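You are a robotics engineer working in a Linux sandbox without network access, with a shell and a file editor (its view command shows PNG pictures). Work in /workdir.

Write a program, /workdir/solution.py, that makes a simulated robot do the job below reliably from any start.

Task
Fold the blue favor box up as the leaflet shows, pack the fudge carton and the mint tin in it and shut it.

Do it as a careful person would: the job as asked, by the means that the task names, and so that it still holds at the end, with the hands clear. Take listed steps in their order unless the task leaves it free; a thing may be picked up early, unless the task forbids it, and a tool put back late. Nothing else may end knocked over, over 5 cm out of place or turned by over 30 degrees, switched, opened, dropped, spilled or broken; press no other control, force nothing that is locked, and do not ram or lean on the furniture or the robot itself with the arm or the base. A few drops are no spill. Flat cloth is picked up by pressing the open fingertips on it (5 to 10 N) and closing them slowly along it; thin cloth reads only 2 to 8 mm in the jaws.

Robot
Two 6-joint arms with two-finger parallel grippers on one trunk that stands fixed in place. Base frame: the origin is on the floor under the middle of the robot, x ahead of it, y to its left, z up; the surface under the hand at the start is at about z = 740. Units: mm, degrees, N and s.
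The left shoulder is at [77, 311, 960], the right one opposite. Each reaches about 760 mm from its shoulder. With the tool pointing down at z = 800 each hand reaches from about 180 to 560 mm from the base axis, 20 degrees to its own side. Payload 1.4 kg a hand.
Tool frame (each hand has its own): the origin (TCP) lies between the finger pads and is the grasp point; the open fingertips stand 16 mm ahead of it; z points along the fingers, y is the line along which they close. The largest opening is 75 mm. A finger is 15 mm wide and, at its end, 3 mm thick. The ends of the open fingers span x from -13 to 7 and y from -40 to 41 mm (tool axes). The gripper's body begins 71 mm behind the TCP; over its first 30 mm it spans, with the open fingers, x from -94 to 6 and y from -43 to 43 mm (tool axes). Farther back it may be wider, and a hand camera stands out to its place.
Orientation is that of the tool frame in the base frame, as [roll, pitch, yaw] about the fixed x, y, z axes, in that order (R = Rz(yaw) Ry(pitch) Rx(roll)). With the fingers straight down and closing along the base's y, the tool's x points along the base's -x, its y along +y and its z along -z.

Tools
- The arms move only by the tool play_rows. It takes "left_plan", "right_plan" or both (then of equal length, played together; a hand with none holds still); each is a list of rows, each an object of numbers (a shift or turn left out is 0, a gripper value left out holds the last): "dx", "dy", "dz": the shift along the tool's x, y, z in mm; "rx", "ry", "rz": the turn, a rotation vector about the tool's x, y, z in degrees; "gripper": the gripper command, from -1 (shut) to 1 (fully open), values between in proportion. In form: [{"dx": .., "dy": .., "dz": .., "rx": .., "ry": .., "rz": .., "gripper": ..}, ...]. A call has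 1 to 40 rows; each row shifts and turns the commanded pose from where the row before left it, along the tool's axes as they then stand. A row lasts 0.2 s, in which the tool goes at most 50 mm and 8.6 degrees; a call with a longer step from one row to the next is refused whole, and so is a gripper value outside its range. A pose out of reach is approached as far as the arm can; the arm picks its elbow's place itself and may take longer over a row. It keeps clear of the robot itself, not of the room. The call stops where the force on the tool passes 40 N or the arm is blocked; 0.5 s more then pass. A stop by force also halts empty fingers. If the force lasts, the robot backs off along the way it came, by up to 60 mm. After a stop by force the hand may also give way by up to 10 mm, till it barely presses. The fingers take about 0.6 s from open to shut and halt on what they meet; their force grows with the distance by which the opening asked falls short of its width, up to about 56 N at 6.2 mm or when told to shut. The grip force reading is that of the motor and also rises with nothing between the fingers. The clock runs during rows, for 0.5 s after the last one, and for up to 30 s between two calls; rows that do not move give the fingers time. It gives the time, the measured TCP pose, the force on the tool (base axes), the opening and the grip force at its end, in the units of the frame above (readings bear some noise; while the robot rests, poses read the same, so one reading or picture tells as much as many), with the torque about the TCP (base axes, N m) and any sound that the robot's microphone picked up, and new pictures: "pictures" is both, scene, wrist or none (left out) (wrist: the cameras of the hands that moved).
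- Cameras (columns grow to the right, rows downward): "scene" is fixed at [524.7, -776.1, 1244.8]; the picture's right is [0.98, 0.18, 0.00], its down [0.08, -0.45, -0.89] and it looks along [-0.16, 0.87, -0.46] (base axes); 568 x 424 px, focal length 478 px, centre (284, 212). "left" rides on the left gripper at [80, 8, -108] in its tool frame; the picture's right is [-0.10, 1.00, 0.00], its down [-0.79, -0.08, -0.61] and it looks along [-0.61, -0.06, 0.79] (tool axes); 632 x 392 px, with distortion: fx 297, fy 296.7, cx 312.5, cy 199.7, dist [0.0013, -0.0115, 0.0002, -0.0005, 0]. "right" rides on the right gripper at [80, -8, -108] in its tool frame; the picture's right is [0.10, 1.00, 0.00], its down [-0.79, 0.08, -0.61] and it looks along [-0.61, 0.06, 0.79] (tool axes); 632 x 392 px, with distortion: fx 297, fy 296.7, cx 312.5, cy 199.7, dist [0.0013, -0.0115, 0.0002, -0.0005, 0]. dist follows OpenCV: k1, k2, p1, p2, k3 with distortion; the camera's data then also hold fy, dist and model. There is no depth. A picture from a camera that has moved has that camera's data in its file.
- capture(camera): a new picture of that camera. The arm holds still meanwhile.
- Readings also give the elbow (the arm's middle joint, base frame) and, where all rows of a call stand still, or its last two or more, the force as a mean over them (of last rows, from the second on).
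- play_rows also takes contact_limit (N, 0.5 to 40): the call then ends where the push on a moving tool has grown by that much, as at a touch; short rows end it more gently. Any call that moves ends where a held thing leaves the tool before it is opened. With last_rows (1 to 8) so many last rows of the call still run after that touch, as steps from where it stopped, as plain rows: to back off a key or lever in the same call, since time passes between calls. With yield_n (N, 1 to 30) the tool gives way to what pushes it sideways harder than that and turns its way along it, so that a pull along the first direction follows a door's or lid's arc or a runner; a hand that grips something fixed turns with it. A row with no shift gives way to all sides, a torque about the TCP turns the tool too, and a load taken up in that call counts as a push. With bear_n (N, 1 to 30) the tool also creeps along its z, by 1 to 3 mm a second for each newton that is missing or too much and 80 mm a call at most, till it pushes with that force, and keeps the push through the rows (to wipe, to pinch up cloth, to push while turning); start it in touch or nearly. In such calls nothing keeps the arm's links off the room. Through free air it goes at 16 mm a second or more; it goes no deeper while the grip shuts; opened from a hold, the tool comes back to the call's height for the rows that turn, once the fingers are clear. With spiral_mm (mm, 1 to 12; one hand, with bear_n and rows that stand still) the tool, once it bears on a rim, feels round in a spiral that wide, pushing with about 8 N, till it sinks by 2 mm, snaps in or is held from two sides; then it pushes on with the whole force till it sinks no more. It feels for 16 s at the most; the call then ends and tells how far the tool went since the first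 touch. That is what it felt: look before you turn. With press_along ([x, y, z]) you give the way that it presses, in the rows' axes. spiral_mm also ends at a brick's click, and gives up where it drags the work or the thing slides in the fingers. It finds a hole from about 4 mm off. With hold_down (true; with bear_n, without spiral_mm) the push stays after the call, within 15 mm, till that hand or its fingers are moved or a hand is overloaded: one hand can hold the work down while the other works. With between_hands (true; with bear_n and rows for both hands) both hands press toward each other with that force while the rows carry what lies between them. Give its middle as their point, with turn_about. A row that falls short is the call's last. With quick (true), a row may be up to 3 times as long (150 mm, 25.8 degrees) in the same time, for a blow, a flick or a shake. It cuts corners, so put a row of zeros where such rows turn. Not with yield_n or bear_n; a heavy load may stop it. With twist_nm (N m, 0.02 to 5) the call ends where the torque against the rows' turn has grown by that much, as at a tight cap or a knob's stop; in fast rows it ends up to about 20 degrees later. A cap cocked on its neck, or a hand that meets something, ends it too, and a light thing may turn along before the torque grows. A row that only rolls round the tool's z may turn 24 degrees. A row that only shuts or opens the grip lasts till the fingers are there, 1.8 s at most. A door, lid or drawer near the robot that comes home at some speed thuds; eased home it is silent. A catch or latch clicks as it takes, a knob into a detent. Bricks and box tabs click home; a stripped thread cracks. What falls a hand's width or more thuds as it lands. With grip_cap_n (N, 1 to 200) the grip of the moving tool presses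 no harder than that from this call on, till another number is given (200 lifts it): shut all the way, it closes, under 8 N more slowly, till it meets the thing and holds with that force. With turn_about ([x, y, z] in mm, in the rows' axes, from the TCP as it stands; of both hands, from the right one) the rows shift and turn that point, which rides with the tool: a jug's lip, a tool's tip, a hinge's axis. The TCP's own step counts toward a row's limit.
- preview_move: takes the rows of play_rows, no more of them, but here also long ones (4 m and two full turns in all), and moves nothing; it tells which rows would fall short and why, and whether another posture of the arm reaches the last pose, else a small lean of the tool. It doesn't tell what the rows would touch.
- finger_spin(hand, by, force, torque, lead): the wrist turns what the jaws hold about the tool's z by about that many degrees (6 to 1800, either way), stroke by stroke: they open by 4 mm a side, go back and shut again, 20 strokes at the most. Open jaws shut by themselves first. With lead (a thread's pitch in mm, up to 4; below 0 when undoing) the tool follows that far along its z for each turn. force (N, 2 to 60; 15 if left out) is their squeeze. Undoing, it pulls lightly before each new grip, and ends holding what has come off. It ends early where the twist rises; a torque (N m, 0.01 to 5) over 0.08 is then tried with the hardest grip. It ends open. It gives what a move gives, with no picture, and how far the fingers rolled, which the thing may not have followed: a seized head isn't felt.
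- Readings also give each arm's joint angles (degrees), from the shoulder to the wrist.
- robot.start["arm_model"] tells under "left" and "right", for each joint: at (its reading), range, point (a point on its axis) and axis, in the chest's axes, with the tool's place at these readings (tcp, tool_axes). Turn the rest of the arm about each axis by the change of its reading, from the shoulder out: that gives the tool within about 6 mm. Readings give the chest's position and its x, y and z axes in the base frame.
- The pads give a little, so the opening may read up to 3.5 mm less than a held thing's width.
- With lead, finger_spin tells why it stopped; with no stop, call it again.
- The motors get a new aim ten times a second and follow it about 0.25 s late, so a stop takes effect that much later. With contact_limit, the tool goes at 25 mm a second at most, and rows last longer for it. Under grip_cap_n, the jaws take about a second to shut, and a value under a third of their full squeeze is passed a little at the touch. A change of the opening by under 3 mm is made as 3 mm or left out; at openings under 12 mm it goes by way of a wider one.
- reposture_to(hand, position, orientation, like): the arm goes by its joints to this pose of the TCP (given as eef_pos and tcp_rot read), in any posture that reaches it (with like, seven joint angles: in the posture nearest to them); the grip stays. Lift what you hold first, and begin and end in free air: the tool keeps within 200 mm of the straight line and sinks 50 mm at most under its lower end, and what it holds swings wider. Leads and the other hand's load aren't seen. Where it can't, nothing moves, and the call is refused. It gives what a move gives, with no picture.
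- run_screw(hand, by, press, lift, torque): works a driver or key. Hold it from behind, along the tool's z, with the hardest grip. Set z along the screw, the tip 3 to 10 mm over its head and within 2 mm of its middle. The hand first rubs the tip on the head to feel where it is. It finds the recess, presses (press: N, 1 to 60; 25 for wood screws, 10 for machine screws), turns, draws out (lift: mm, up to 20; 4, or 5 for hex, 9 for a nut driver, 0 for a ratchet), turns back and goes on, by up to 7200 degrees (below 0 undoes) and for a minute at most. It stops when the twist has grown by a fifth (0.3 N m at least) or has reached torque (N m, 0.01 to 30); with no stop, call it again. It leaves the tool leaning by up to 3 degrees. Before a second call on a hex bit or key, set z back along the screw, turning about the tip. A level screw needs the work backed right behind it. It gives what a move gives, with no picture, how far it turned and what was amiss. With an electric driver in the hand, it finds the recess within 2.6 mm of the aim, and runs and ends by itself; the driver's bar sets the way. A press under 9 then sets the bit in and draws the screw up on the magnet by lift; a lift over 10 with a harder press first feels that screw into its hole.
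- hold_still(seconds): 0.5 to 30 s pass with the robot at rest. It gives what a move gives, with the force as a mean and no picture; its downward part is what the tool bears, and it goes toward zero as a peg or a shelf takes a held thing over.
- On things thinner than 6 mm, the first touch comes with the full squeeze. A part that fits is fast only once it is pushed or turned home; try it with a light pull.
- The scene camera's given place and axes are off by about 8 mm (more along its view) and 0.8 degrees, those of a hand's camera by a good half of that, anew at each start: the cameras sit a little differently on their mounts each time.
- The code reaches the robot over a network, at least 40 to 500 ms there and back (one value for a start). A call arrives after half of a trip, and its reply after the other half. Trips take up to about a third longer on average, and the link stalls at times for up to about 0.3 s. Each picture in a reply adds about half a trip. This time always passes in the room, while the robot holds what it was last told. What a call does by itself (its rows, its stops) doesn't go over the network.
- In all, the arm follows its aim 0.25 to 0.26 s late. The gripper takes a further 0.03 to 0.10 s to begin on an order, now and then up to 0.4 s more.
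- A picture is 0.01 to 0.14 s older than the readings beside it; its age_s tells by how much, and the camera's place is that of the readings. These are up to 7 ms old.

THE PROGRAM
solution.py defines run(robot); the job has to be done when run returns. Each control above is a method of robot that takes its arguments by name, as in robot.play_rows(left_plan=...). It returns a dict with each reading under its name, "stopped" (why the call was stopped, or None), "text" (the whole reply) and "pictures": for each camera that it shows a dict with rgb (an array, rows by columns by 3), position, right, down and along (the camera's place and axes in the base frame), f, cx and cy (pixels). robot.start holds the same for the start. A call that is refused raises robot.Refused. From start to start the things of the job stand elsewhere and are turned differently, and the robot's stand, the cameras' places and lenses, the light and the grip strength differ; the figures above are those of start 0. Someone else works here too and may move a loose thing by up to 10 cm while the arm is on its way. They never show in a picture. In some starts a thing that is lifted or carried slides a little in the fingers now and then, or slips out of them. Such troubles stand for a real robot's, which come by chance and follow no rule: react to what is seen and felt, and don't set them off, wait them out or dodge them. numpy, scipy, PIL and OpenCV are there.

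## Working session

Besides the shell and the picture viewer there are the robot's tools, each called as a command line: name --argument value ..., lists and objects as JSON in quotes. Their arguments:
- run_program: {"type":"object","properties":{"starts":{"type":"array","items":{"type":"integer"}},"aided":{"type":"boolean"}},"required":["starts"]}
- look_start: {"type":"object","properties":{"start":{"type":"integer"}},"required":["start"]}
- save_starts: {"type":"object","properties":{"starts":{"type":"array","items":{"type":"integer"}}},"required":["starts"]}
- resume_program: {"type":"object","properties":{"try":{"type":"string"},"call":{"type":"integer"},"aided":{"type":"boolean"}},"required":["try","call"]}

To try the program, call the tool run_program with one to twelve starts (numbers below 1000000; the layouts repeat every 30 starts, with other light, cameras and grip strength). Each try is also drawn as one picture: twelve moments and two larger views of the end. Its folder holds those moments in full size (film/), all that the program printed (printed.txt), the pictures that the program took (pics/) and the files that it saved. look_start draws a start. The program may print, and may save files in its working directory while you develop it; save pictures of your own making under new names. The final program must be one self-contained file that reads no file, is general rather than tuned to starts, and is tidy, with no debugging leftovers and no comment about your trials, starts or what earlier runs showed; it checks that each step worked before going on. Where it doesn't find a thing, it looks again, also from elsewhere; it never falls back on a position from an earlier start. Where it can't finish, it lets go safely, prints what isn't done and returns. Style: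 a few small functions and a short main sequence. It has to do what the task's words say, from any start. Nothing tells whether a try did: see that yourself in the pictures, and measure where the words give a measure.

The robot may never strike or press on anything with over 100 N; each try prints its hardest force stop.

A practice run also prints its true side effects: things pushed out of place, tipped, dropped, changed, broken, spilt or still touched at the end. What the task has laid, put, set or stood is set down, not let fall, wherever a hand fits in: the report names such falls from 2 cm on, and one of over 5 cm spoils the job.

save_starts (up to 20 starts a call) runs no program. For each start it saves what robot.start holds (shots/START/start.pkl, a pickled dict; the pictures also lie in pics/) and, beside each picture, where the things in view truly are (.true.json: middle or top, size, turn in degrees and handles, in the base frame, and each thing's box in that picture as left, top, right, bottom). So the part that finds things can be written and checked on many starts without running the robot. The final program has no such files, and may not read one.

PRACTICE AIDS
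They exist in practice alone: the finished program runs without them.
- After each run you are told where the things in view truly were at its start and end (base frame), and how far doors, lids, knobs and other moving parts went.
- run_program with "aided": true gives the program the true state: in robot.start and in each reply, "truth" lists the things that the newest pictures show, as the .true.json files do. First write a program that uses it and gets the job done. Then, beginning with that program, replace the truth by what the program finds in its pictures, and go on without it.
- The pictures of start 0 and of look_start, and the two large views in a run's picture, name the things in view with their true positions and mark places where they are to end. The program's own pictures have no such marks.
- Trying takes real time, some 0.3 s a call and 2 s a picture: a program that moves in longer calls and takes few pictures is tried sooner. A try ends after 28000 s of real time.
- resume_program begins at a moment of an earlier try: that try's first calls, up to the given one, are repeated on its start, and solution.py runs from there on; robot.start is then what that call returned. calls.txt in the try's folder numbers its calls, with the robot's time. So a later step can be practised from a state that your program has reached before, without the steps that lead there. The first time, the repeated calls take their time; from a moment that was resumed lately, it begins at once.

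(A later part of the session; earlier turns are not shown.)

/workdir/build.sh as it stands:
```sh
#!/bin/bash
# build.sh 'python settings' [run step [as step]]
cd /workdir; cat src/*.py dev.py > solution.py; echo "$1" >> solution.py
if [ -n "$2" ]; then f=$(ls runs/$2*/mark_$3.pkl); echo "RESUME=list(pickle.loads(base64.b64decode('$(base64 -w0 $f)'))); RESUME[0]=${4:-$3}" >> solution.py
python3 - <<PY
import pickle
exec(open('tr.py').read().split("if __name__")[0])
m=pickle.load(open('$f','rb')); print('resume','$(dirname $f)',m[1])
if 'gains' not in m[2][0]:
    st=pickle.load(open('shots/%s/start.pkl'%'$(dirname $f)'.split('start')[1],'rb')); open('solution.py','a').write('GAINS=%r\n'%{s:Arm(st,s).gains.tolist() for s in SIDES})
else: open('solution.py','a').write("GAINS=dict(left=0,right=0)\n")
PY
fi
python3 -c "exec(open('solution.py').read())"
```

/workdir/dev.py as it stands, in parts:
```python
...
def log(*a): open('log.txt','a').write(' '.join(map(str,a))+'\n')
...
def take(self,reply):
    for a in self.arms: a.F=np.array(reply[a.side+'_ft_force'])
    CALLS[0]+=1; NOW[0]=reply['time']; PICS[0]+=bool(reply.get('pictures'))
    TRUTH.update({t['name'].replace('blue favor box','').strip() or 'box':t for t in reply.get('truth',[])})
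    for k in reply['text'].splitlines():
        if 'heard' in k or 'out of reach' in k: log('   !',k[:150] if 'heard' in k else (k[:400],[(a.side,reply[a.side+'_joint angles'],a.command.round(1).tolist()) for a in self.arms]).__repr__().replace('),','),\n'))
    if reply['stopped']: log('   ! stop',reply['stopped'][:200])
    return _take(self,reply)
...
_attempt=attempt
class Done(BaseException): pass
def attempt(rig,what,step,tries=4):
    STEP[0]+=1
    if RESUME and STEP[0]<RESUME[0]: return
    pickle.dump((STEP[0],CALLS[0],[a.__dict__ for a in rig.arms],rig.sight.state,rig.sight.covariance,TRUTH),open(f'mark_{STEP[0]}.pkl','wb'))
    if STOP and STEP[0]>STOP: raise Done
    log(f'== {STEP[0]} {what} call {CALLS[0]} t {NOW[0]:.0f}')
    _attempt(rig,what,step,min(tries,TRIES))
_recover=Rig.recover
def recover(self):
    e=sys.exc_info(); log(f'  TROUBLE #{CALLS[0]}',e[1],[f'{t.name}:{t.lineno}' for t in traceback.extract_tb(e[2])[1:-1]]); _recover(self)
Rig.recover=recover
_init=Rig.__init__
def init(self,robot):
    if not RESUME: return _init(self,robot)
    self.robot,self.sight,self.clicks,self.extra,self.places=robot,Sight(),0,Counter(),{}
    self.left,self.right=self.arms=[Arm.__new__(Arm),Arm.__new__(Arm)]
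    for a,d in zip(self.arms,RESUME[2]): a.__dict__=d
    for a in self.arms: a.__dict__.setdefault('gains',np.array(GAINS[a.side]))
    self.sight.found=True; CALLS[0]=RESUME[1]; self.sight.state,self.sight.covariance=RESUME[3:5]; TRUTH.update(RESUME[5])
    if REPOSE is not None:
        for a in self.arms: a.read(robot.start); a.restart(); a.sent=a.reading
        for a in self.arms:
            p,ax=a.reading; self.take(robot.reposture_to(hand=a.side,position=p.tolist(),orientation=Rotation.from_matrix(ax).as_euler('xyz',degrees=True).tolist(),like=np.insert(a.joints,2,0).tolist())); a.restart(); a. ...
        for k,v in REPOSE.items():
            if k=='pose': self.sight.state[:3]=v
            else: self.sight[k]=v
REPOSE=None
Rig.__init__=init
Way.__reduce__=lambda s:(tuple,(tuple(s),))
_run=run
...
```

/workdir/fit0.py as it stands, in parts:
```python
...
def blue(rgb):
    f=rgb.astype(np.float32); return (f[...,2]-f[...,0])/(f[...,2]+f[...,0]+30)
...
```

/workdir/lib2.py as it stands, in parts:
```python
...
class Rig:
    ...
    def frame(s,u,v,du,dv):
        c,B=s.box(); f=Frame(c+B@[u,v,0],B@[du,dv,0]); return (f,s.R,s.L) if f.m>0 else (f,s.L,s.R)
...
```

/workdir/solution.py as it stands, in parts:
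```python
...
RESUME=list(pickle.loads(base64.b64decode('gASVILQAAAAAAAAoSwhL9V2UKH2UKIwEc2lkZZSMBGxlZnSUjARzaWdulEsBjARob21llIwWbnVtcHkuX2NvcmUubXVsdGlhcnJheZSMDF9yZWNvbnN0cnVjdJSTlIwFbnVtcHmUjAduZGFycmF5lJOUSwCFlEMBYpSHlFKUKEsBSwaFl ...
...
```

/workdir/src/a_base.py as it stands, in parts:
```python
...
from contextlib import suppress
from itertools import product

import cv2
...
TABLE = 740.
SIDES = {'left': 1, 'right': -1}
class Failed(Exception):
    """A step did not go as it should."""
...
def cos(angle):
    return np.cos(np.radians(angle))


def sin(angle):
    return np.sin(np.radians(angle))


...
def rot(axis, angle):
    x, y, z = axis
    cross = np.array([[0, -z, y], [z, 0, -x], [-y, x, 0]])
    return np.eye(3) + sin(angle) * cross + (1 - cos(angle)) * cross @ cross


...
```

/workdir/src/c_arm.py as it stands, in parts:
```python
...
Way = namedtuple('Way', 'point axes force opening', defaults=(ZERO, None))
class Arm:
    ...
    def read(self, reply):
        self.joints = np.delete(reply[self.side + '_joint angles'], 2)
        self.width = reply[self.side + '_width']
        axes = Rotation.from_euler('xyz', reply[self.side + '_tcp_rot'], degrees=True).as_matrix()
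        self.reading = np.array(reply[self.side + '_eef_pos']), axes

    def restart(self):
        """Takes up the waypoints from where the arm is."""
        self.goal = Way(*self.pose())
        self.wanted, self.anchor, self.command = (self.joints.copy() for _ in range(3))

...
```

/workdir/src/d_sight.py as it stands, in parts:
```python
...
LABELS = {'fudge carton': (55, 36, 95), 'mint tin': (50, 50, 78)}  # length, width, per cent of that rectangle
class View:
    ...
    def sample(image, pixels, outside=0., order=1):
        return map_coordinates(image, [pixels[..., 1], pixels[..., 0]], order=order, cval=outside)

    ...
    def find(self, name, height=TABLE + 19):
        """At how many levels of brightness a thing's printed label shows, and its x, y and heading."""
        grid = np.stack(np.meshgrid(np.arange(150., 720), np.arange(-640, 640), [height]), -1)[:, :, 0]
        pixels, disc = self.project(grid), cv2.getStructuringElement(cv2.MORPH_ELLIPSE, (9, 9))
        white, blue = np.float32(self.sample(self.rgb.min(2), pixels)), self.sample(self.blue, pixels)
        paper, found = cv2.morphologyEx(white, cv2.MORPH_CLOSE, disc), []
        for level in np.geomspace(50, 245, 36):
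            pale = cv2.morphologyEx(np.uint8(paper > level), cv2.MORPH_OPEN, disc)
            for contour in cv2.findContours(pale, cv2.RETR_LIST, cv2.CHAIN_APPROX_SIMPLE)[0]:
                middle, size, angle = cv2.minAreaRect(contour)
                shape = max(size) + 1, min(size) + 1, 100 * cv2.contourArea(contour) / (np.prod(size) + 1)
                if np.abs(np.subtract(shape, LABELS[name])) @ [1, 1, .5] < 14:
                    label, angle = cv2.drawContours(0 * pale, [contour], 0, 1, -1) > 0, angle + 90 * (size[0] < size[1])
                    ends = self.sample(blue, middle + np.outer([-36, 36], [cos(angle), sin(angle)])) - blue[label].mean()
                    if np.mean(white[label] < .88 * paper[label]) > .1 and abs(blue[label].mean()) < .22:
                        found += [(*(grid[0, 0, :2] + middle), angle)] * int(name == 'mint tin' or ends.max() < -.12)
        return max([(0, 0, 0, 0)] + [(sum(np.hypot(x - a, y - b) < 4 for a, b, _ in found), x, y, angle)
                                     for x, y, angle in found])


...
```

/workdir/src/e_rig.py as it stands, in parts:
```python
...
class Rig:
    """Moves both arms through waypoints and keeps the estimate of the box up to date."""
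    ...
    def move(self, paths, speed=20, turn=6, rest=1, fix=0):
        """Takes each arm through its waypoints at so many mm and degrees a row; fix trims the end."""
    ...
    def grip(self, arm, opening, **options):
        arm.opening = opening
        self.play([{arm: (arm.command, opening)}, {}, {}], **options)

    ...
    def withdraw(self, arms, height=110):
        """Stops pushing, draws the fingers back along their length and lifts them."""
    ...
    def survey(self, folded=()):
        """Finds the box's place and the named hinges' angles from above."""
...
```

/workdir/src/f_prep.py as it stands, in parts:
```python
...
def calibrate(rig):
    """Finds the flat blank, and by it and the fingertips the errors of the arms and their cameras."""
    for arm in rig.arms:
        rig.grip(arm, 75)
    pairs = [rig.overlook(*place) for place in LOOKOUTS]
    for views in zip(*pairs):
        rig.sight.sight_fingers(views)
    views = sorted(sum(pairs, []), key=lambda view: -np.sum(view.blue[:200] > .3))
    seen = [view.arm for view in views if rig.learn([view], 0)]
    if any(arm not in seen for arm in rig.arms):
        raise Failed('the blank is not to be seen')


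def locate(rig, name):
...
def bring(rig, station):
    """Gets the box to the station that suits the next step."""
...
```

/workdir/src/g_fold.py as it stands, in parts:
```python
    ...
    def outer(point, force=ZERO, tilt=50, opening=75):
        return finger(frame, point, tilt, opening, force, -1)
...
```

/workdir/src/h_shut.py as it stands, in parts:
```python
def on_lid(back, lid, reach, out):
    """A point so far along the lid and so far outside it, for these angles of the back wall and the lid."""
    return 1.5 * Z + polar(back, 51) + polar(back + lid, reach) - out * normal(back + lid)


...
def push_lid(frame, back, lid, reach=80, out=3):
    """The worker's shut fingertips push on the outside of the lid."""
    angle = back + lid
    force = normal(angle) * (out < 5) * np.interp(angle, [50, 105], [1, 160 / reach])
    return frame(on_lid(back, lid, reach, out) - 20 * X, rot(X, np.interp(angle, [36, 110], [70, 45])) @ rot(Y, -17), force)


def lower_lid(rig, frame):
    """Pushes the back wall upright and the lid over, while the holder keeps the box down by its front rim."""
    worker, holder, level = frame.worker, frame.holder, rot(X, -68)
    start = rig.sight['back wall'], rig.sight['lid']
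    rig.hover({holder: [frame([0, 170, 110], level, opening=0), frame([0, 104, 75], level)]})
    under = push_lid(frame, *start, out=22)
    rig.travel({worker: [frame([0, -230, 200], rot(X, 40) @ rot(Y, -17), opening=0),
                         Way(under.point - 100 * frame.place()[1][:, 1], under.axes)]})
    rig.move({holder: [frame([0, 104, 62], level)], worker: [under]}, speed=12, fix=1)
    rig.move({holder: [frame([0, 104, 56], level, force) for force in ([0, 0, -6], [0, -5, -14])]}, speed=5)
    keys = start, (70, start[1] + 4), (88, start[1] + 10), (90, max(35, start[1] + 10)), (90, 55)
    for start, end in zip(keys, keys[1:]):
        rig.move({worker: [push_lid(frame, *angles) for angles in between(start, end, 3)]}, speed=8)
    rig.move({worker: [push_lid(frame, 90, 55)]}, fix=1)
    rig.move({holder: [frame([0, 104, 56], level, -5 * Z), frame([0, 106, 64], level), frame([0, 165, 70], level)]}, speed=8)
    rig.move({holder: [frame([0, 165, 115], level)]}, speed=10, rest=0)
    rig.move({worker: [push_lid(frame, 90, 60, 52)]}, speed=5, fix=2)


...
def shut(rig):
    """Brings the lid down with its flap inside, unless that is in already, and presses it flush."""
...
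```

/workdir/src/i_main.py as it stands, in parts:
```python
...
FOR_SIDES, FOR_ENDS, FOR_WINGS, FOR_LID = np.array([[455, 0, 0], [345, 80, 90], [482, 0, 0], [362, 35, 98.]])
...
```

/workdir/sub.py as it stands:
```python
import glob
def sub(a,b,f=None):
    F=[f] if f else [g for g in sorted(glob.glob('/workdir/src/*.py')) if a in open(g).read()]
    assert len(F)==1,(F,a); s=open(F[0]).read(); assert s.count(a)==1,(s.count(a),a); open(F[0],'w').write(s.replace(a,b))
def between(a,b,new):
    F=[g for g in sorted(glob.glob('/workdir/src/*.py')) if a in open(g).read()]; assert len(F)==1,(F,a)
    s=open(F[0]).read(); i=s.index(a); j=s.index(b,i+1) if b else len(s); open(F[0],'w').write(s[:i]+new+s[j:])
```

```bash
cd /workdir; cp -r src src_v1; python3 - <<'EOF'
from sub import *
between('def attempt(rig', None, '''def folding(station, least, action, *arguments):
    """A step that works on the card until the pictures show its hinges at these least angles."""
    def step(rig):
        rig.survey(least)
        if all(rig.sight[name] >= angle for name, angle in least.items()):
            return True
        bring(rig, station)
        action(rig, *arguments)
    return 'fold the ' + ', '.join(least), step


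STEPS = [
    ('find the blank', calibrate),
    *[(f'set the {name} aside', partial(set_aside, name=name)) for name in LABELS],
    *[folding(FOR_SIDES, {f'{side} side': 82}, fold_side, side) for side in SIDES],
    *[folding(FOR_ENDS, {f'{side} front ear': 80}, fold_ear, side, 'front') for side in SIDES],
    folding(FOR_ENDS, {'front wall': 84, 'wall top': 40, 'inner wall': 40}, fold_front),
    *[folding(FOR_ENDS, {f'{side} back ear': 78}, fold_ear, side, 'back') for side in SIDES],
    *[folding(FOR_WINGS, {f'{side} lid wing': 87}, fold_wing, side) for side in SIDES],
    folding(FOR_LID, {'lid flap': 42}, fold_flap),
    folding(FOR_LID, {'back wall': 24}, raise_back),
    *[(f'pack the {name}', partial(pack, name=name)) for name in LABELS],
    folding(FOR_LID, {'back wall': 80, 'lid': 78, 'lid flap': 0}, shut)]


def attempt(rig, what, step, tries=9):
    """Repeats a step until it finds its aim met; after trouble the hands let go and back off."""
    for _ in range(tries):
        try:
            if step(rig):
                return True
        except (Failed, rig.robot.Refused) as trouble:
            print(f'Trouble while trying to {what}: {trouble}')
            rig.recover()
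    return False


def run(robot):
    rig = Rig(robot)
    for done, (what, step) in enumerate(STEPS):
        if not attempt(rig, what, step):
            rig.recover()
            print('Not done: ' + '; '.join(what for what, _ in STEPS[done:]))
            return
    print('The box is folded, packed and shut.')
''')
sub("from itertools import product\n","from functools import partial\nfrom itertools import product\n")
sub("""        raise Failed('the blank is not to be seen')
""","""        raise Failed('the blank is not to be seen')
    return True
""")
between('    def recover(self):', None, '''    def recover(self):
        """Sets down what is held, lets go, backs away and gives both arms a known commanded pose again."""
        for arm in self.arms:
            arm.restart()
            with suppress(Failed, self.robot.Refused):
                if arm.opening == 0 and arm.width > 15:
                    self.move({arm: [Way(np.r_[arm.goal.point[:2], TABLE + 6], arm.goal.axes)]}, speed=8)
            with suppress(Failed, self.robot.Refused):
                self.grip(arm, min(arm.width + 12, 75), grip_cap_n=200)
        for arm in self.arms:
            with suppress(Failed, self.robot.Refused):
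                self.withdraw([arm], 160)
        for arm in self.arms:
            point, axes = arm.reading
            angles = Rotation.from_matrix(axes).as_euler('xyz', degrees=True)
            with suppress(self.robot.Refused):
                self.take(self.robot.reposture_to(hand=arm.side, position=point.tolist(), orientation=angles.tolist(),
                                                  like=np.insert(arm.joints, 2, 0).tolist()))
            arm.restart()
            arm.sent = point, axes
''')
sub("""                    label, angle = cv2.drawContours(0 * pale, [contour], 0, 1, -1) > 0, angle + 90 * (size[0] < size[1])
                    ends = self.sample(blue, middle + np.outer([-36, 36], [cos(angle), sin(angle)])) - blue[label].mean()
                    if np.mean(white[label] < .88 * paper[label]) > .1 and abs(blue[label].mean()) < .22:
                        found += [(*(grid[0, 0, :2] + middle), angle)] * int(name == 'mint tin' or ends.max() < -.12)
""","""                    label = cv2.drawContours(0 * pale, [contour], 0, 1, -1) > 0
                    angle, tint = angle + 90 * (size[0] < size[1]), blue[label].mean()
                    ends = self.sample(blue, middle + np.outer([-36, 36], [cos(angle), sin(angle)]))
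                    printed = np.mean(white[label] < .88 * paper[label]) > .1 and abs(tint) < .22
                    if printed and (name == 'mint tin' or ends.max() < tint - .12):  # the carton is golden
                        found.append((*(grid[0, 0, :2] + middle), angle))
""")
sub("""    return frame(on_lid(back, lid, reach, out) - 20 * X, rot(X, np.interp(angle, [36, 110], [70, 45])) @ rot(Y, -17), force)
""","""    turn = rot(X, np.interp(angle, [36, 110], [70, 45])) @ rot(Y, -17)
    return frame(on_lid(back, lid, reach, out) - 20 * X, turn, force)
""")
sub("""    rig.move({holder: [frame([0, 104, 56], level, -5 * Z), frame([0, 106, 64], level), frame([0, 165, 70], level)]}, speed=8)
""","""    away = [frame([0, 104, 56], level, -5 * Z), frame([0, 106, 64], level), frame([0, 165, 70], level)]
    rig.move({holder: away}, speed=8)
""")
s=open('dev.py').read()
s=s.replace("def attempt(rig,what,step,tries=4):","def attempt(rig,what,step,tries=9):").replace("if RESUME and STEP[0]<RESUME[0]: return\n","if RESUME and STEP[0]<RESUME[0]: return True\n").replace("    _attempt(rig,what,step,min(tries,TRIES))","    return _attempt(rig,what,step,min(tries,TRIES))")
s=s.replace("e=sys.exc_info(); log(f'  TROUBLE #{CALLS[0]}',e[1],[f'{t.name}:{t.lineno}' for t in traceback.extract_tb(e[2])[1:-1]])","e=sys.exc_info(); log(f'  TROUBLE #{CALLS[0]}',e[1],[f'{t.name}:{t.lineno}' for t in traceback.extract_tb(e[2])[1:]] if e[2] else 'gave up')")
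open('dev.py','w').write(s)
EOF
cat src/*.py | awk 'length>120{print FILENAME": "NR": "length}'; ./build.sh "VERB=0; KEEP=1"; python3 -m pyflakes src/*.py 2>&1 | head -3; python3 dry2.py | cut -c1-200
```

```text
python3.13: No module named pyflakes
look ((17, 'left', 4, 'overlook:109'), (91, 'overlook:109', 5, 5), (181, 'left', 'overlook:109'), 18)
left side ((15, 'right', 4, 'hold:21'), (51, 'lift:60', 6, 11), (148, 'left', 'hold:24'), 64)
wing the panel slipped off the finger ['fold_wing:125', 'crease:113']
front ear ((19, 'right', 4, 'overlook:109'), (81, 'fold_ear:149', 3, 17), (38, 'right', 'hold:24'), 48)
back ear ((11, 'left', 4, 'fold_ear:144'), (71, 'fold_ear:145', 3, 17), (47, 'right', 'hold:24'), 49)
right side ((15, 'left', 4, 'hold:21'), (51, 'lift:60', 12, 6), (148, 'right', 'hold:24'), 64)
wing the panel slipped off the finger ['fold_wing:125', 'crease:113']
front ear ((19, 'right', 4, 'overlook:109'), (72, 'fold_ear:149', 16, 15), (38, 'right', 'hold:24'), 49)
back ear ((17, 'left', 6, 'fold_ear:149'), (42, 'fold_ear:146', 16, 15), (47, 'right', 'hold:24'), 48)
front ((19, 'right', 4, 'overlook:109'), (72, 'lift:60', 6, 17), (36, 'right', 'hold:24'), 60)
front ((19, 'right', 4, 'overlook:109'), (43, 'fold_front:257', 6, 6), (36, 'right', 'hold:24'), 64)
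front ((19, 'right', 4, 'overlook:109'), (43, 'fold_front:257', 6, 6), (36, 'right', 'hold:24'), 70)
fold_flap the panel slipped off the finger ['fold_flap:129', 'crease:113']
raise_back ((19, 'left', 4, 'overlook:109'), (81, 'raise_back:27', 23, 17), (42, 'left', 'hold:24'), 51)
shut ((16, 'right', 5, 'lower_lid:77'), (39, 'lower_lid:84', 10, 9), (49, 'right', 'lower_lid:86'), 87)
pack
((19, 'left', 4, 'overlook:109'), (101, 'overlook:109', 5, 5), (111, 'left', 'pick:89'), 41)
((13, 'right', 4, 'carry_thing:103'), (100, 'overlook:109', 5, 5), (111, 'right', 'pick:89'), 44)
((19, 'left', 4, 'overlook:109'), (101, 'overlook:109', 5, 5), (105, 'left', 'carry_thing:103'), 41)
((19, 'left', 4, 'overlook:109'), (100, 'overlook:109', 5, 5), (115, 'right', 'pick:89'), 45)
carry ((12, 'left', 4, 'carry:185'), (93, 'overlook:109', 5, 5), (90, 'left', 'carry:188'), 53)
carry ((9, 'left', 4, 'carry:190'), (96, 'overlook:109', 5, 5), (94, 'left', 'carry:186'), 53)
carry ((5, 'left', 6, 'carry:188'), (93, 'overlook:109', 5, 5), (102, 'left', 'carry:188'), 54)
(403, -22, 16) ((18, 'left', 4, 'overlook:109'), (100, 'drag:162', 5, 5), (54, 'right', 'drag:163'), 39)
(516, -263, -52) ((10, 'left', 4, 'overlook:109'), (95, 'drag:162', 5, 5), (68, 'left', 'drag:163'), 43)
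(537, 53, -47) ((14, 'right', 4, 'overlook:109'), (97, 'drag:162', 5, 5), (70, 'left', 'drag:163'), 41)
(315, -37, -177) ((18, 'left', 4, 'overlook:109'), (93, 'drag:162', 5, 5), (44, 'left', 'drag:163'), 87)
(423, 166, -178) ((10, 'right', 4, 'overlook:109'), (94, 'drag:162', 5, 5), (44, 'left', 'drag:163'), 91)
(499, 109, 108) ((17, 'right', 4, 'overlook:109'), (94, 'drag:162', 5, 5), (56, 'right', 'drag:163'), 73)
```

run_program --starts '[30,31,32,33,34,35,36,24]' --aided true

```text
start 30: the program ran to its end; ended at 1277 s after 576 calls; force stops 0; side effects: none; picture: runs/116_start30/film.png
truly, at the start (base frame, mm): blue favor box middle [403.0, -22.0, 741.0], turned 106.0 degrees; fudge carton middle [449.0, 230.0, 749.0], turned -125.0 degrees; blue favor box inside top [401.0, -22.0, 743.0], turned 106.0 degrees; mint tin middle [407.0, -253.0, 749.0], turned -165.0 degrees; blue favor box right side middle [373.0, 86.0, 741.0], turned to -0.0 degrees (shut 90.0, open 0.0); blue favor box right back ear middle [289.0, 63.0, 741.0], turned to 0.0 degrees (shut 90.0, open 0.0); blue favor box right front ear middle [457.0, 109.0, 741.0], turned to -0.0 degrees (shut 90.0, open 0.0); blue favor box right lid wing middle [210.0, 29.0, 741.0], turned to 0.0 degrees (shut 90.0, open 0.0); blue favor box back wall middle [319.0, -45.0, 741.0], turned to -0.0 degrees (shut 90.0, open 0.0); blue favor box lid middle [240.0, -67.0, 741.0], turned to -0.0 degrees (shut 90.0, open 0.0); blue favor box front wall middle [487.0, 1.0, 741.0], turned to -0.0 degrees (shut 90.0, open 0.0); blue favor box left lid wing middle [264.0, -165.0, 741.0], turned to 0.0 degrees (shut 90.0, open 0.0); blue favor box left back ear middle [349.0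, -153.0, 741.0], turned to 0.0 degrees (shut 90.0, open 0.0); blue favor box wall top middle [515.0, 9.0, 741.0], turned to -0.0 degrees (shut 90.0, open 0.0); blue favor box inner wall middle [542.0, 17.0, 741.0], turned to -0.0 degrees (shut 90.0, open 0.0); blue favor box left side middle [433.0, -130.0, 741.0], turned to -0.0 degrees (shut 90.0, open 0.0)
truly, at the end (base frame, mm): blue favor box wall top middle [361.0, 107.0, 793.0], turned to 84.1 degrees (shut 90.0, open 0.0); blue favor box front wall middle [360.0, 110.0, 767.0], turned to 89.5 degrees (shut 90.0, open 0.0); blue favor box inner wall middle [361.0, 103.0, 768.0], turned to 95.1 degrees (shut 90.0, open 0.0); blue favor box lid flap middle [362.0, 98.0, 768.0], turned to 85.7 degrees (shut 90.0, open 0.0); blue favor box back wall middle [374.0, -14.0, 767.0], turned to 87.6 degrees (shut 90.0, open 0.0); blue favor box lid middle [368.0, 41.0, 791.0], turned to 94.0 degrees (shut 90.0, open 0.0); blue favor box left lid wing middle [449.0, 53.0, 772.0], turned to 91.9 degrees (shut 90.0, open 0.0); blue favor box left side middle [453.0, 58.0, 767.0], turned to 90.5 degrees (shut 90.0, open 0.0); blue favor box right lid wing middle [288.0, 35.0, 772.0], turned to 94.5 degrees (shut 90.0, open 0.0); blue favor box right side middle [281.0, 39.0, 767.0], turned to 90.1 degrees (shut 90.0, open 0.0); leaflet middle [789.0, 63.0, 873.0], turned -73.0 degrees
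truly, parts that move: blue favor box right side turns from 90 (shut) to 0 (open) degrees: -0 at the start, -0 to 156.8 on the way, 90.1 at the end; blue favor box right back ear turns from 90 (shut) to 0 (open) degrees: 0 at the start, -64.6 to 149 on the way, 89.5 at the end; blue favor box right front ear turns from 90 (shut) to 0 (open) degrees: -0 at the start, -64.1 to 149.9 on the way, 89.6 at the end; blue favor box right lid wing turns from 90 (shut) to 0 (open) degrees: 0 at the start, 0 to 160 on the way, 94.5 at the end; blue favor box back wall turns from 90 (shut) to 0 (open) degrees: -0 at the start, -1.6 to 90.5 on the way, 87.6 at the end; blue favor box lid turns from 90 (shut) to 0 (open) degrees: -0 at the start, -0.1 to 94 on the way, 94 at the end; blue favor box front wall turns from 90 (shut) to 0 (open) degrees: -0 at the start, -0 to 90.6 on the way, 89.5 at the end; blue favor box left lid wing turns from 90 (shut) to 0 (open) degrees: 0 at the start, 0 to 155.5 on the way, 91.9 at the end
The box is folded, packed and shut.

start 31: the program ran to its end; ended at 1471 s after 589 calls; force stops 0; side effects: none; picture: runs/116_start31/film.png
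truly, at the start (base frame, mm): blue favor box middle [307.0, 9.0, 741.0], turned 163.0 degrees; fudge carton middle [498.0, 347.0, 749.0], turned 131.0 degrees; blue favor box inside top [306.0, 8.0, 743.0], turned 163.0 degrees; mint tin middle [530.0, -217.0, 749.0], turned -54.0 degrees; blue favor box wall top middle [340.0, 121.0, 741.0], turned to -0.0 degrees (shut 90.0, open 0.0); blue favor box inner wall middle [349.0, 148.0, 741.0], turned to -0.0 degrees (shut 90.0, open 0.0); blue favor box front wall middle [332.0, 93.0, 741.0], turned to -0.0 degrees (shut 90.0, open 0.0); blue favor box right front ear middle [225.0, 126.0, 741.0], turned to -0.0 degrees (shut 90.0, open 0.0); blue favor box right side middle [199.0, 42.0, 741.0], turned to -0.0 degrees (shut 90.0, open 0.0); blue favor box left front ear middle [439.0, 61.0, 741.0], turned to -0.0 degrees (shut 90.0, open 0.0); blue favor box left side middle [414.0, -23.0, 741.0], turned to -0.0 degrees (shut 90.0, open 0.0); blue favor box back wall middle [282.0, -74.0, 741.0], turned to -0.0 degrees (shut 90.0, open 0.0); blue favor box right back ear middle [174.0, -41.0, 741.0], turned to 0.0 degrees (shut 90.0, open 0.0); blue favor box lid flap middle [235.0, -227.0, 741.0], turned to -0.0 degrees (shut 90.0, open 0.0); blue favor box left back ear middle [389.0, -106.0, 741.0], turned to 0.0 degrees (shut 90.0, open 0.0); blue favor box lid middle [258.0, -153.0, 741.0], turned to 0.0 degrees (shut 90.0, open 0.0)
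truly, at the end (base frame, mm): blue favor box wall top middle [356.0, 116.0, 792.0], turned to 93.8 degrees (shut 90.0, open 0.0); blue favor box front wall middle [355.0, 119.0, 767.0], turned to 89.5 degrees (shut 90.0, open 0.0); blue favor box inner wall middle [356.0, 112.0, 767.0], turned to 85.4 degrees (shut 90.0, open 0.0); blue favor box lid flap middle [357.0, 108.0, 767.0], turned to 85.4 degrees (shut 90.0, open 0.0); blue favor box back wall middle [374.0, -4.0, 767.0], turned to 87.7 degrees (shut 90.0, open 0.0); blue favor box lid middle [366.0, 51.0, 790.0], turned to 94.3 degrees (shut 90.0, open 0.0); blue favor box left side middle [450.0, 71.0, 767.0], turned to 90.4 degrees (shut 90.0, open 0.0); blue favor box right lid wing middle [285.0, 41.0, 772.0], turned to 93.0 degrees (shut 90.0, open 0.0); blue favor box right side middle [279.0, 45.0, 767.0], turned to 90.2 degrees (shut 90.0, open 0.0); leaflet middle [727.0, 158.0, 873.0], turned -80.0 degrees
truly, parts that move: blue favor box wall top turns from 90 (shut) to 0 (open) degrees: -0 at the start, -0 to 98.4 on the way, 93.8 at the end; blue favor box inner wall turns from 90 (shut) to 0 (open) degrees: -0 at the start, -1.1 to 111.6 on the way, 85.4 at the end; blue favor box front wall turns from 90 (shut) to 0 (open) degrees: -0 at the start, -0 to 90.6 on the way, 89.5 at the end; blue favor box right front ear turns from 90 (shut) to 0 (open) degrees: -0 at the start, -32.7 to 149.7 on the way, 89.6 at the end; blue favor box right side turns from 90 (shut) to 0 (open) degrees: -0 at the start, -0 to 147.9 on the way, 90.2 at the end; blue favor box left front ear turns from 90 (shut) to 0 (open) degrees: -0 at the start, -32.1 to 150.7 on the way, 89.6 at the end; blue favor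 box left side turns from 90 (shut) to 0 (open) degrees: -0 at the start, -0 to 147.8 on the way, 90.4 at the end; blue favor box back wall turns from 90 (shut) to 0 (open) degrees: -0 at the start, -2.3 to 90.5 on the way, 87.7 at the end
The box is folded, packed and shut.

start 32: the program ran to its end; ended at 1360 s after 591 calls; force stops 0; side effects: none; picture: runs/116_start32/film.png
truly, at the start (base frame, mm): blue favor box middle [390.0, -116.0, 741.0], turned -52.0 degrees; fudge carton middle [298.0, 129.0, 749.0], turned 153.0 degrees; blue favor box inside top [391.0, -115.0, 743.0], turned -52.0 degrees; mint tin middle [475.0, -373.0, 749.0], turned -26.0 degrees; blue favor box left side middle [320.0, -28.0, 741.0], turned to -0.0 degrees (shut 90.0, open 0.0); blue favor box left front ear middle [252.0, -83.0, 741.0], turned to -0.0 degrees (shut 90.0, open 0.0); blue favor box left back ear middle [388.0, 26.0, 741.0], turned to 0.0 degrees (shut 90.0, open 0.0); blue favor box left lid wing middle [462.0, 70.0, 741.0], turned to 0.0 degrees (shut 90.0, open 0.0); blue favor box front wall middle [321.0, -170.0, 741.0], turned to -0.0 degrees (shut 90.0, open 0.0); blue favor box back wall middle [458.0, -62.0, 741.0], turned to -0.0 degrees (shut 90.0, open 0.0); blue favor box wall top middle [299.0, -188.0, 741.0], turned to -0.0 degrees (shut 90.0, open 0.0); blue favor box inner wall middle [277.0, -206.0, 741.0], turned to -0.0 degrees (shut 90.0, open 0.0); blue favor box lid middle [522.0, -11.0, 741.0], turned to -0.0 degrees (shut 90.0, open 0.0); blue favor box right side middle [460.0, -204.0, 741.0], turned to -0.0 degrees (shut 90.0, open 0.0); blue favor box right front ear middle [391.0, -258.0, 741.0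], turned to -0.0 degrees (shut 90.0, open 0.0); blue favor box lid flap middle [583.0, 37.0, 741.0], turned to 0.0 degrees (shut 90.0, open 0.0)
truly, at the end (base frame, mm): blue favor box middle [366.0, 42.0, 741.0], turned -171.0 degrees; blue favor box wall top middle [356.0, 100.0, 793.0], turned to 85.4 degrees (shut 90.0, open 0.0); blue favor box front wall middle [356.0, 103.0, 767.0], turned to 89.5 degrees (shut 90.0, open 0.0); blue favor box inner wall middle [357.0, 96.0, 768.0], turned to 93.9 degrees (shut 90.0, open 0.0); blue favor box lid flap middle [358.0, 91.0, 769.0], turned to 85.9 degrees (shut 90.0, open 0.0); blue favor box back wall middle [375.0, -20.0, 767.0], turned to 87.6 degrees (shut 90.0, open 0.0); blue favor box lid middle [367.0, 35.0, 791.0], turned to 93.7 degrees (shut 90.0, open 0.0); blue favor box left side middle [451.0, 55.0, 767.0], turned to 90.6 degrees (shut 90.0, open 0.0); blue favor box right lid wing middle [287.0, 24.0, 773.0], turned to 94.8 degrees (shut 90.0, open 0.0); blue favor box right side middle [280.0, 28.0, 767.0], turned to 89.9 degrees (shut 90.0, open 0.0); leaflet middle [768.0, -83.0, 873.0], turned -107.0 degrees
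truly, parts that move: blue favor box left side turns from 90 (shut) to 0 (open) degrees: -0 at the start, -0 to 157.1 on the way, 90.6 at the end; blue favor box left front ear turns from 90 (shut) to 0 (open) degrees: -0 at the start, -63.8 to 151.3 on the way, 89.6 at the end; blue favor box left back ear turns from 90 (shut) to 0 (open) degrees: 0 at the start, -66 to 148.4 on the way, 89.5 at the end; blue favor box left lid wing turns from 90 (shut) to 0 (open) degrees: 0 at the start, 0 to 156.2 on the way, 92.5 at the end; blue favor box front wall turns from 90 (shut) to 0 (open) degrees: -0 at the start, -0 to 90.6 on the way, 89.5 at the end; blue favor box back wall turns from 90 (shut) to 0 (open) degrees: -0 at the start, -4.3 to 90.5 on the way, 87.6 at the end; blue favor box wall top turns from 90 (shut) to 0 (open) degrees: -0 at the start, -0 to 98.5 on the way, 85.4 at the end; blue favor box inner wall turns from 90 (shut) to 0 (open) degrees: -0 at the start, -1.2 to 111.3 on the way, 93.9 at the end
The box is folded, packed and shut.

start 33: the program ran to its end; ended at 1354 s after 571 calls; force stops 0; side effects: none; picture: runs/116_start33/film.png
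truly, at the start (base frame, mm): blue favor box middle [499.0, 109.0, 741.0], turned -162.0 degrees; fudge carton middle [491.0, 451.0, 749.0], turned 168.0 degrees; blue favor box inside top [500.0, 108.0, 743.0], turned -162.0 degrees; mint tin middle [437.0, -222.0, 749.0], turned 112.0 degrees; blue favor box right back ear middle [419.0, -7.0, 741.0], turned to 0.0 degrees (shut 90.0, open 0.0); blue favor box right side middle [393.0, 75.0, 741.0], turned to -0.0 degrees (shut 90.0, open 0.0); blue favor box right lid wing middle [456.0, -85.0, 741.0], turned to 0.0 degrees (shut 90.0, open 0.0); blue favor box right front ear middle [366.0, 159.0, 741.0], turned to -0.0 degrees (shut 90.0, open 0.0); blue favor box back wall middle [526.0, 26.0, 741.0], turned to -0.0 degrees (shut 90.0, open 0.0); blue favor box lid middle [551.0, -52.0, 741.0], turned to -0.0 degrees (shut 90.0, open 0.0); blue favor box front wall middle [473.0, 192.0, 741.0], turned to -0.0 degrees (shut 90.0, open 0.0); blue favor box lid flap middle [574.0, -126.0, 741.0], turned to 0.0 degrees (shut 90.0, open 0.0); blue favor box wall top middle [464.0, 220.0, 741.0], turned to -0.0 degrees (shut 90.0, open 0.0); blue favor box inner wall middle [455.0, 247.0, 741.0], turned to -0.0 degrees (shut 90.0, open 0.0); blue favor box left back ear middle [632.0, 61.0, 741.0], turned to 0.0 degrees (shut 90.0, open 0.0); blue favor box left lid wing middle [648.0, -24.0, 741.0], turned to 0.0 degrees (shut 90.0, open 0.0)
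truly, at the end (base frame, mm): blue favor box wall top middle [361.0, 106.0, 793.0], turned to 87.1 degrees (shut 90.0, open 0.0); blue favor box front wall middle [361.0, 110.0, 767.0], turned to 89.4 degrees (shut 90.0, open 0.0); blue favor box inner wall middle [362.0, 103.0, 768.0], turned to 92.1 degrees (shut 90.0, open 0.0); blue favor box lid flap middle [362.0, 98.0, 768.0], turned to 85.6 degrees (shut 90.0, open 0.0); blue favor box back wall middle [378.0, -14.0, 767.0], turned to 87.6 degrees (shut 90.0, open 0.0); blue favor box lid middle [370.0, 41.0, 791.0], turned to 94.1 degrees (shut 90.0, open 0.0); blue favor box left lid wing middle [450.0, 55.0, 772.0], turned to 92.9 degrees (shut 90.0, open 0.0); blue favor box left side middle [455.0, 60.0, 767.0], turned to 90.4 degrees (shut 90.0, open 0.0); blue favor box right lid wing middle [290.0, 33.0, 772.0], turned to 93.7 degrees (shut 90.0, open 0.0); blue favor box right side middle [284.0, 37.0, 767.0], turned to 90.3 degrees (shut 90.0, open 0.0)
truly, parts that move: blue favor box right back ear turns from 90 (shut) to 0 (open) degrees: 0 at the start, -31.3 to 147.7 on the way, 89.5 at the end; blue favor box right side turns from 90 (shut) to 0 (open) degrees: -0 at the start, -0 to 147.6 on the way, 90.3 at the end; blue favor box right lid wing turns from 90 (shut) to 0 (open) degrees: 0 at the start, 0 to 158.3 on the way, 93.7 at the end; blue favor box right front ear turns from 90 (shut) to 0 (open) degrees: -0 at the start, -31.4 to 150.4 on the way, 89.6 at the end; blue favor box back wall turns from 90 (shut) to 0 (open) degrees: -0 at the start, -6.2 to 90.5 on the way, 87.6 at the end; blue favor box lid turns from 90 (shut) to 0 (open) degrees: -0 at the start, -0.1 to 94.1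 on the way, 94.1 at the end; blue favor box front wall turns from 90 (shut) to 0 (open) degrees: -0 at the start, -0 to 90.5 on the way, 89.4 at the end; blue favor box lid flap turns from 90 (shut) to 0 (open) degrees: 0 at the start, 0 to 106.1 on the way, 85.6 at the end
The box is folded, packed and shut.

start 34: the program ran to its end; ended at 1531 s after 580 calls; force stops 0; side effects: none; picture: runs/116_start34/film.png
truly, at the start (base frame, mm): blue favor box middle [451.0, -55.0, 741.0], turned 96.0 degrees; fudge carton middle [336.0, 266.0, 749.0], turned -107.0 degrees; blue favor box inside top [449.0, -55.0, 743.0], turned 96.0 degrees; mint tin middle [498.0, -258.0, 749.0], turned 154.0 degrees; blue favor box right lid wing middle [270.0, 28.0, 741.0], turned to 0.0 degrees (shut 90.0, open 0.0); blue favor box right back ear middle [353.0, 48.0, 741.0], turned to 0.0 degrees (shut 90.0, open 0.0); blue favor box lid middle [282.0, -72.0, 741.0], turned to -0.0 degrees (shut 90.0, open 0.0); blue favor box back wall middle [364.0, -64.0, 741.0], turned to -0.0 degrees (shut 90.0, open 0.0); blue favor box lid flap middle [205.0, -79.0, 741.0], turned to -0.0 degrees (shut 90.0, open 0.0); blue favor box right side middle [440.0, 56.0, 741.0], turned to -0.0 degrees (shut 90.0, open 0.0); blue favor box left lid wing middle [289.0, -172.0, 741.0], turned to 0.0 degrees (shut 90.0, open 0.0); blue favor box right front ear middle [527.0, 65.0, 741.0], turned to -0.0 degrees (shut 90.0, open 0.0); blue favor box left back ear middle [375.0, -175.0, 741.0], turned to 0.0 degrees (shut 90.0, open 0.0); blue favor box front wall middle [538.0, -47.0, 741.0], turned to -0.0 degrees (shut 90.0, open 0.0); blue favor box left side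 middle [461.0, -167.0, 741.0], turned to -0.0 degrees (shut 90.0, open 0.0); blue favor box wall top middle [566.0, -44.0, 741.0], turned to -0.0 degrees (shut 90.0, open 0.0)
truly, at the end (base frame, mm): blue favor box middle [363.0, 46.0, 741.0], turned -172.0 degrees; blue favor box wall top middle [356.0, 104.0, 792.0], turned to 93.5 degrees (shut 90.0, open 0.0); blue favor box front wall middle [355.0, 107.0, 767.0], turned to 89.5 degrees (shut 90.0, open 0.0); blue favor box inner wall middle [356.0, 100.0, 767.0], turned to 85.7 degrees (shut 90.0, open 0.0); blue favor box lid flap middle [357.0, 96.0, 767.0], turned to 85.2 degrees (shut 90.0, open 0.0); blue favor box back wall middle [372.0, -16.0, 767.0], turned to 87.7 degrees (shut 90.0, open 0.0); blue favor box lid middle [364.0, 39.0, 790.0], turned to 94.5 degrees (shut 90.0, open 0.0); blue favor box left side middle [449.0, 58.0, 767.0], turned to 91.2 degrees (shut 90.0, open 0.0); blue favor box right lid wing middle [284.0, 30.0, 772.0], turned to 93.1 degrees (shut 90.0, open 0.0); blue favor box right side middle [278.0, 34.0, 767.0], turned to 90.0 degrees (shut 90.0, open 0.0); leaflet middle [795.0, -102.0, 873.0], turned -93.0 degrees
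truly, parts that move: blue favor box right lid wing turns from 90 (shut) to 0 (open) degrees: 0 at the start, 0 to 157 on the way, 93.1 at the end; blue favor box right back ear turns from 90 (shut) to 0 (open) degrees: 0 at the start, -34.9 to 149.7 on the way, 89.5 at the end; blue favor box lid turns from 90 (shut) to 0 (open) degrees: -0 at the start, -0.1 to 94.5 on the way, 94.5 at the end; blue favor box back wall turns from 90 (shut) to 0 (open) degrees: -0 at the start, -7.1 to 90.5 on the way, 87.7 at the end; blue favor box lid flap turns from 90 (shut) to 0 (open) degrees: -0 at the start, -0 to 104.7 on the way, 85.2 at the end; blue favor box right side turns from 90 (shut) to 0 (open) degrees: -0 at the start, -0 to 148.4 on the way, 90 at the end; blue favor box left lid wing turns from 90 (shut) to 0 (open) degrees: 0 at the start, 0 to 158.6 on the way, 93.8 at the end; blue favor box right front ear turns from 90 (shut) to 0 (open) degrees: -0 at the start, -35 to 150.1 on the way, 89.6 at the end
The box is folded, packed and shut.

start 35: the program ran to its end; ended at 1348 s after 617 calls; force stops 0; side effects: none; picture: runs/116_start35/film.png
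truly, at the start (base frame, mm): blue favor box middle [384.0, 19.0, 741.0], turned 122.0 degrees; fudge carton middle [478.0, 235.0, 749.0], turned -137.0 degrees; blue favor box inside top [383.0, 18.0, 743.0], turned 122.0 degrees; mint tin middle [274.0, -281.0, 749.0], turned 9.0 degrees; blue favor box lid middle [241.0, -70.0, 741.0], turned to 0.0 degrees (shut 90.0, open 0.0); blue favor box back wall middle [310.0, -27.0, 741.0], turned to -0.0 degrees (shut 90.0, open 0.0); blue favor box lid flap middle [175.0, -111.0, 741.0], turned to -0.0 degrees (shut 90.0, open 0.0); blue favor box left lid wing middle [291.0, -157.0, 741.0], turned to 0.0 degrees (shut 90.0, open 0.0); blue favor box right lid wing middle [185.0, 14.0, 741.0], turned to 0.0 degrees (shut 90.0, open 0.0); blue favor box left back ear middle [370.0, -122.0, 741.0], turned to 0.0 degrees (shut 90.0, open 0.0); blue favor box right back ear middle [251.0, 68.0, 741.0], turned to 0.0 degrees (shut 90.0, open 0.0); blue favor box left side middle [444.0, -76.0, 741.0], turned to -0.0 degrees (shut 90.0, open 0.0); blue favor box right side middle [325.0, 114.0, 741.0], turned to -0.0 degrees (shut 90.0, open 0.0); blue favor box front wall middle [458.0, 65.0, 741.0], turned to -0.0 degrees (shut 90.0, open 0.0); blue favor box left front ear middle [518.0, -29.0, 741.0], turned to -0.0 degrees (shut 90.0, open 0.0); blue favor box wall top middle [483.0, 81.0, 741.0], turned to -0.0 degrees (shut 90.0, open 0.0)
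truly, at the end (base frame, mm): blue favor box wall top middle [346.0, 102.0, 793.0], turned to 86.3 degrees (shut 90.0, open 0.0); blue favor box front wall middle [345.0, 105.0, 767.0], turned to 89.5 degrees (shut 90.0, open 0.0); blue favor box inner wall middle [346.0, 98.0, 768.0], turned to 92.8 degrees (shut 90.0, open 0.0); blue favor box lid flap middle [347.0, 94.0, 769.0], turned to 86.2 degrees (shut 90.0, open 0.0); blue favor box back wall middle [361.0, -18.0, 767.0], turned to 87.6 degrees (shut 90.0, open 0.0); blue favor box lid middle [354.0, 37.0, 791.0], turned to 93.5 degrees (shut 90.0, open 0.0); blue favor box left side middle [439.0, 55.0, 767.0], turned to 90.5 degrees (shut 90.0, open 0.0); blue favor box right lid wing middle [273.0, 29.0, 773.0], turned to 93.0 degrees (shut 90.0, open 0.0); blue favor box right side middle [268.0, 33.0, 767.0], turned to 90.6 degrees (shut 90.0, open 0.0); leaflet middle [729.0, -188.0, 873.0], turned -94.0 degrees
truly, parts that move: blue favor box lid turns from 90 (shut) to 0 (open) degrees: 0 at the start, -0.1 to 93.5 on the way, 93.5 at the end; blue favor box back wall turns from 90 (shut) to 0 (open) degrees: -0 at the start, -3.6 to 90.5 on the way, 87.6 at the end; blue favor box lid flap turns from 90 (shut) to 0 (open) degrees: -0 at the start, -0 to 109.2 on the way, 86.2 at the end; blue favor box left lid wing turns from 90 (shut) to 0 (open) degrees: 0 at the start, 0 to 157.5 on the way, 93.4 at the end; blue favor box right lid wing turns from 90 (shut) to 0 (open) degrees: 0 at the start, 0 to 156.2 on the way, 93 at the end; blue favor box left back ear turns from 90 (shut) to 0 (open) degrees: 0 at the start, -42.3 to 146.7 on the way, 89.5 at the end; blue favor box right back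 ear turns from 90 (shut) to 0 (open) degrees: 0 at the start, -66 to 146.9 on the way, 89.5 at the end; blue favor box left side turns from 90 (shut) to 0 (open) degrees: -0 at the start, -0 to 150.3 on the way, 90.5 at the end
Trouble while trying to fold the front wall, wall top, inner wall: the panel slipped off the finger
Trouble while trying to fold the left lid wing: a hand could not follow its path
Trouble while trying to fold the lid flap: the panel slipped off the finger
The box is folded, packed and shut.

start 36: the program ran to its end; ended at 1473 s after 606 calls; force stops 0; side effects: none; picture: runs/116_start36/film.png
truly, at the start (base frame, mm): blue favor box middle [452.0, -58.0, 741.0], turned -90.0 degrees; fudge carton middle [496.0, 172.0, 749.0], turned -12.0 degrees; blue favor box inside top [454.0, -58.0, 743.0], turned -90.0 degrees; mint tin middle [470.0, -261.0, 749.0], turned 165.0 degrees; blue favor box right front ear middle [365.0, -170.0, 741.0], turned to -0.0 degrees (shut 90.0, open 0.0); blue favor box right side middle [452.0, -170.0, 741.0], turned to -0.0 degrees (shut 90.0, open 0.0); blue favor box right back ear middle [539.0, -170.0, 741.0], turned to 0.0 degrees (shut 90.0, open 0.0); blue favor box front wall middle [365.0, -58.0, 741.0], turned to -0.0 degrees (shut 90.0, open 0.0); blue favor box wall top middle [336.0, -58.0, 741.0], turned to -0.0 degrees (shut 90.0, open 0.0); blue favor box inner wall middle [308.0, -58.0, 741.0], turned to -0.0 degrees (shut 90.0, open 0.0); blue favor box back wall middle [540.0, -58.0, 741.0], turned to -0.0 degrees (shut 90.0, open 0.0); blue favor box right lid wing middle [625.0, -158.0, 741.0], turned to 0.0 degrees (shut 90.0, open 0.0); blue favor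 box left front ear middle [365.0, 54.0, 741.0], turned to -0.0 degrees (shut 90.0, open 0.0); blue favor box lid middle [622.0, -58.0, 741.0], turned to -0.0 degrees (shut 90.0, open 0.0); blue favor box left side middle [452.0, 54.0, 741.0], turned to -0.0 degrees (shut 90.0, open 0.0); blue favor box left back ear middle [539.0, 54.0, 741.0], turned to 0.0 degrees (shut 90.0, open 0.0)
truly, at the end (base frame, mm): blue favor box wall top middle [350.0, 107.0, 793.0], turned to 85.3 degrees (shut 90.0, open 0.0); blue favor box front wall middle [350.0, 111.0, 767.0], turned to 89.5 degrees (shut 90.0, open 0.0); blue favor box inner wall middle [351.0, 104.0, 768.0], turned to 94.0 degrees (shut 90.0, open 0.0); blue favor box lid flap middle [351.0, 99.0, 769.0], turned to 86.0 degrees (shut 90.0, open 0.0); blue favor box back wall middle [364.0, -13.0, 767.0], turned to 87.6 degrees (shut 90.0, open 0.0); blue favor box lid middle [358.0, 42.0, 791.0], turned to 93.6 degrees (shut 90.0, open 0.0); blue favor box left side middle [443.0, 59.0, 767.0], turned to 91.1 degrees (shut 90.0, open 0.0); blue favor box right lid wing middle [277.0, 35.0, 773.0], turned to 91.5 degrees (shut 90.0, open 0.0); blue favor box right side middle [271.0, 39.0, 767.0], turned to 90.4 degrees (shut 90.0, open 0.0)
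truly, parts that move: blue favor box right front ear turns from 90 (shut) to 0 (open) degrees: -0 at the start, -32.8 to 150.5 on the way, 89.6 at the end; blue favor box right side turns from 90 (shut) to 0 (open) degrees: -0 at the start, -0 to 147.9 on the way, 90.4 at the end; blue favor box right back ear turns from 90 (shut) to 0 (open) degrees: 0 at the start, -32.8 to 146.8 on the way, 89.5 at the end; blue favor box front wall turns from 90 (shut) to 0 (open) degrees: -0 at the start, -0.1 to 90.5 on the way, 89.5 at the end; blue favor box wall top turns from 90 (shut) to 0 (open) degrees: -0 at the start, -0 to 98.3 on the way, 85.3 at the end; blue favor box inner wall turns from 90 (shut) to 0 (open) degrees: -0 at the start, -0.5 to 111.7 on the way, 94 at the end; blue favor box back wall turns from 90 (shut) to 0 (open) degrees: -0 at the start, -4.1 to 90.5 on the way, 87.6 at the end; blue favor box right lid wing turns from 90 (shut) to 0 (open) degrees: 0 at the start, 0 to 154.7 on the way, 91.5 at the end
The box is folded, packed and shut.

start 24: the program ran to its end; ended at 1289 s after 579 calls; force stops 0; side effects: none; picture: runs/116_start24/film.png
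truly, at the start (base frame, mm): blue favor box middle [419.0, -89.0, 741.0], turned -107.0 degrees; fudge carton middle [453.0, 126.0, 749.0], turned 150.0 degrees; blue favor box inside top [421.0, -89.0, 743.0], turned -107.0 degrees; mint tin middle [429.0, -415.0, 749.0], turned 37.0 degrees; blue favor box left front ear middle [369.0, 44.0, 741.0], turned to -0.0 degrees (shut 90.0, open 0.0); blue favor box right front ear middle [302.0, -170.0, 741.0], turned to -0.0 degrees (shut 90.0, open 0.0); blue favor box right side middle [386.0, -196.0, 741.0], turned to -0.0 degrees (shut 90.0, open 0.0)
truly, at the end (base frame, mm): blue favor box wall top middle [357.0, 100.0, 793.0], turned to 87.2 degrees (shut 90.0, open 0.0); blue favor box front wall middle [356.0, 104.0, 767.0], turned to 89.5 degrees (shut 90.0, open 0.0); blue favor box inner wall middle [357.0, 97.0, 768.0], turned to 92.3 degrees (shut 90.0, open 0.0); blue favor box lid flap middle [358.0, 92.0, 769.0], turned to 85.6 degrees (shut 90.0, open 0.0); blue favor box back wall middle [371.0, -20.0, 767.0], turned to 87.6 degrees (shut 90.0, open 0.0); blue favor box lid middle [365.0, 35.0, 791.0], turned to 93.8 degrees (shut 90.0, open 0.0); blue favor box left lid wing middle [445.0, 47.0, 772.0], turned to 92.1 degrees (shut 90.0, open 0.0); blue favor box left side middle [449.0, 53.0, 767.0], turned to 91.3 degrees (shut 90.0, open 0.0); blue favor box right lid wing middle [284.0, 28.0, 772.0], turned to 92.6 degrees (shut 90.0, open 0.0); blue favor box right side middle [278.0, 32.0, 767.0], turned to 90.4 degrees (shut 90.0, open 0.0)
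truly, parts that move: blue favor box left front ear turns from 90 (shut) to 0 (open) degrees: -0 at the start, -63.8 to 151.2 on the way, 89.6 at the end; blue favor box right front ear turns from 90 (shut) to 0 (open) degrees: -0 at the start, -63 to 149.5 on the way, 89.6 at the end; blue favor box right side turns from 90 (shut) to 0 (open) degrees: -0 at the start, -0 to 157.1 on the way, 90.4 at the end; blue favor box front wall turns from 90 (shut) to 0 (open) degrees: -0 at the start, -0 to 90.5 on the way, 89.5 at the end; blue favor box right back ear turns from 90 (shut) to 0 (open) degrees: 0 at the start, -66.4 to 148.9 on the way, 89.5 at the end; blue favor box wall top turns from 90 (shut) to 0 (open) degrees: -0 at the start, -0 to 97.9 on the way, 87.2 at the end; blue favor box back wall turns from 90 (shut) to 0 (open) degrees: -0 at the start, -3.4 to 90.5 on the way, 87.6 at the end; blue favor box inner wall turns from 90 (shut) to 0 (open) degrees: -0 at the start, -0.8 to 111.7 on the way, 92.3 at the end
The box is folded, packed and shut.
```

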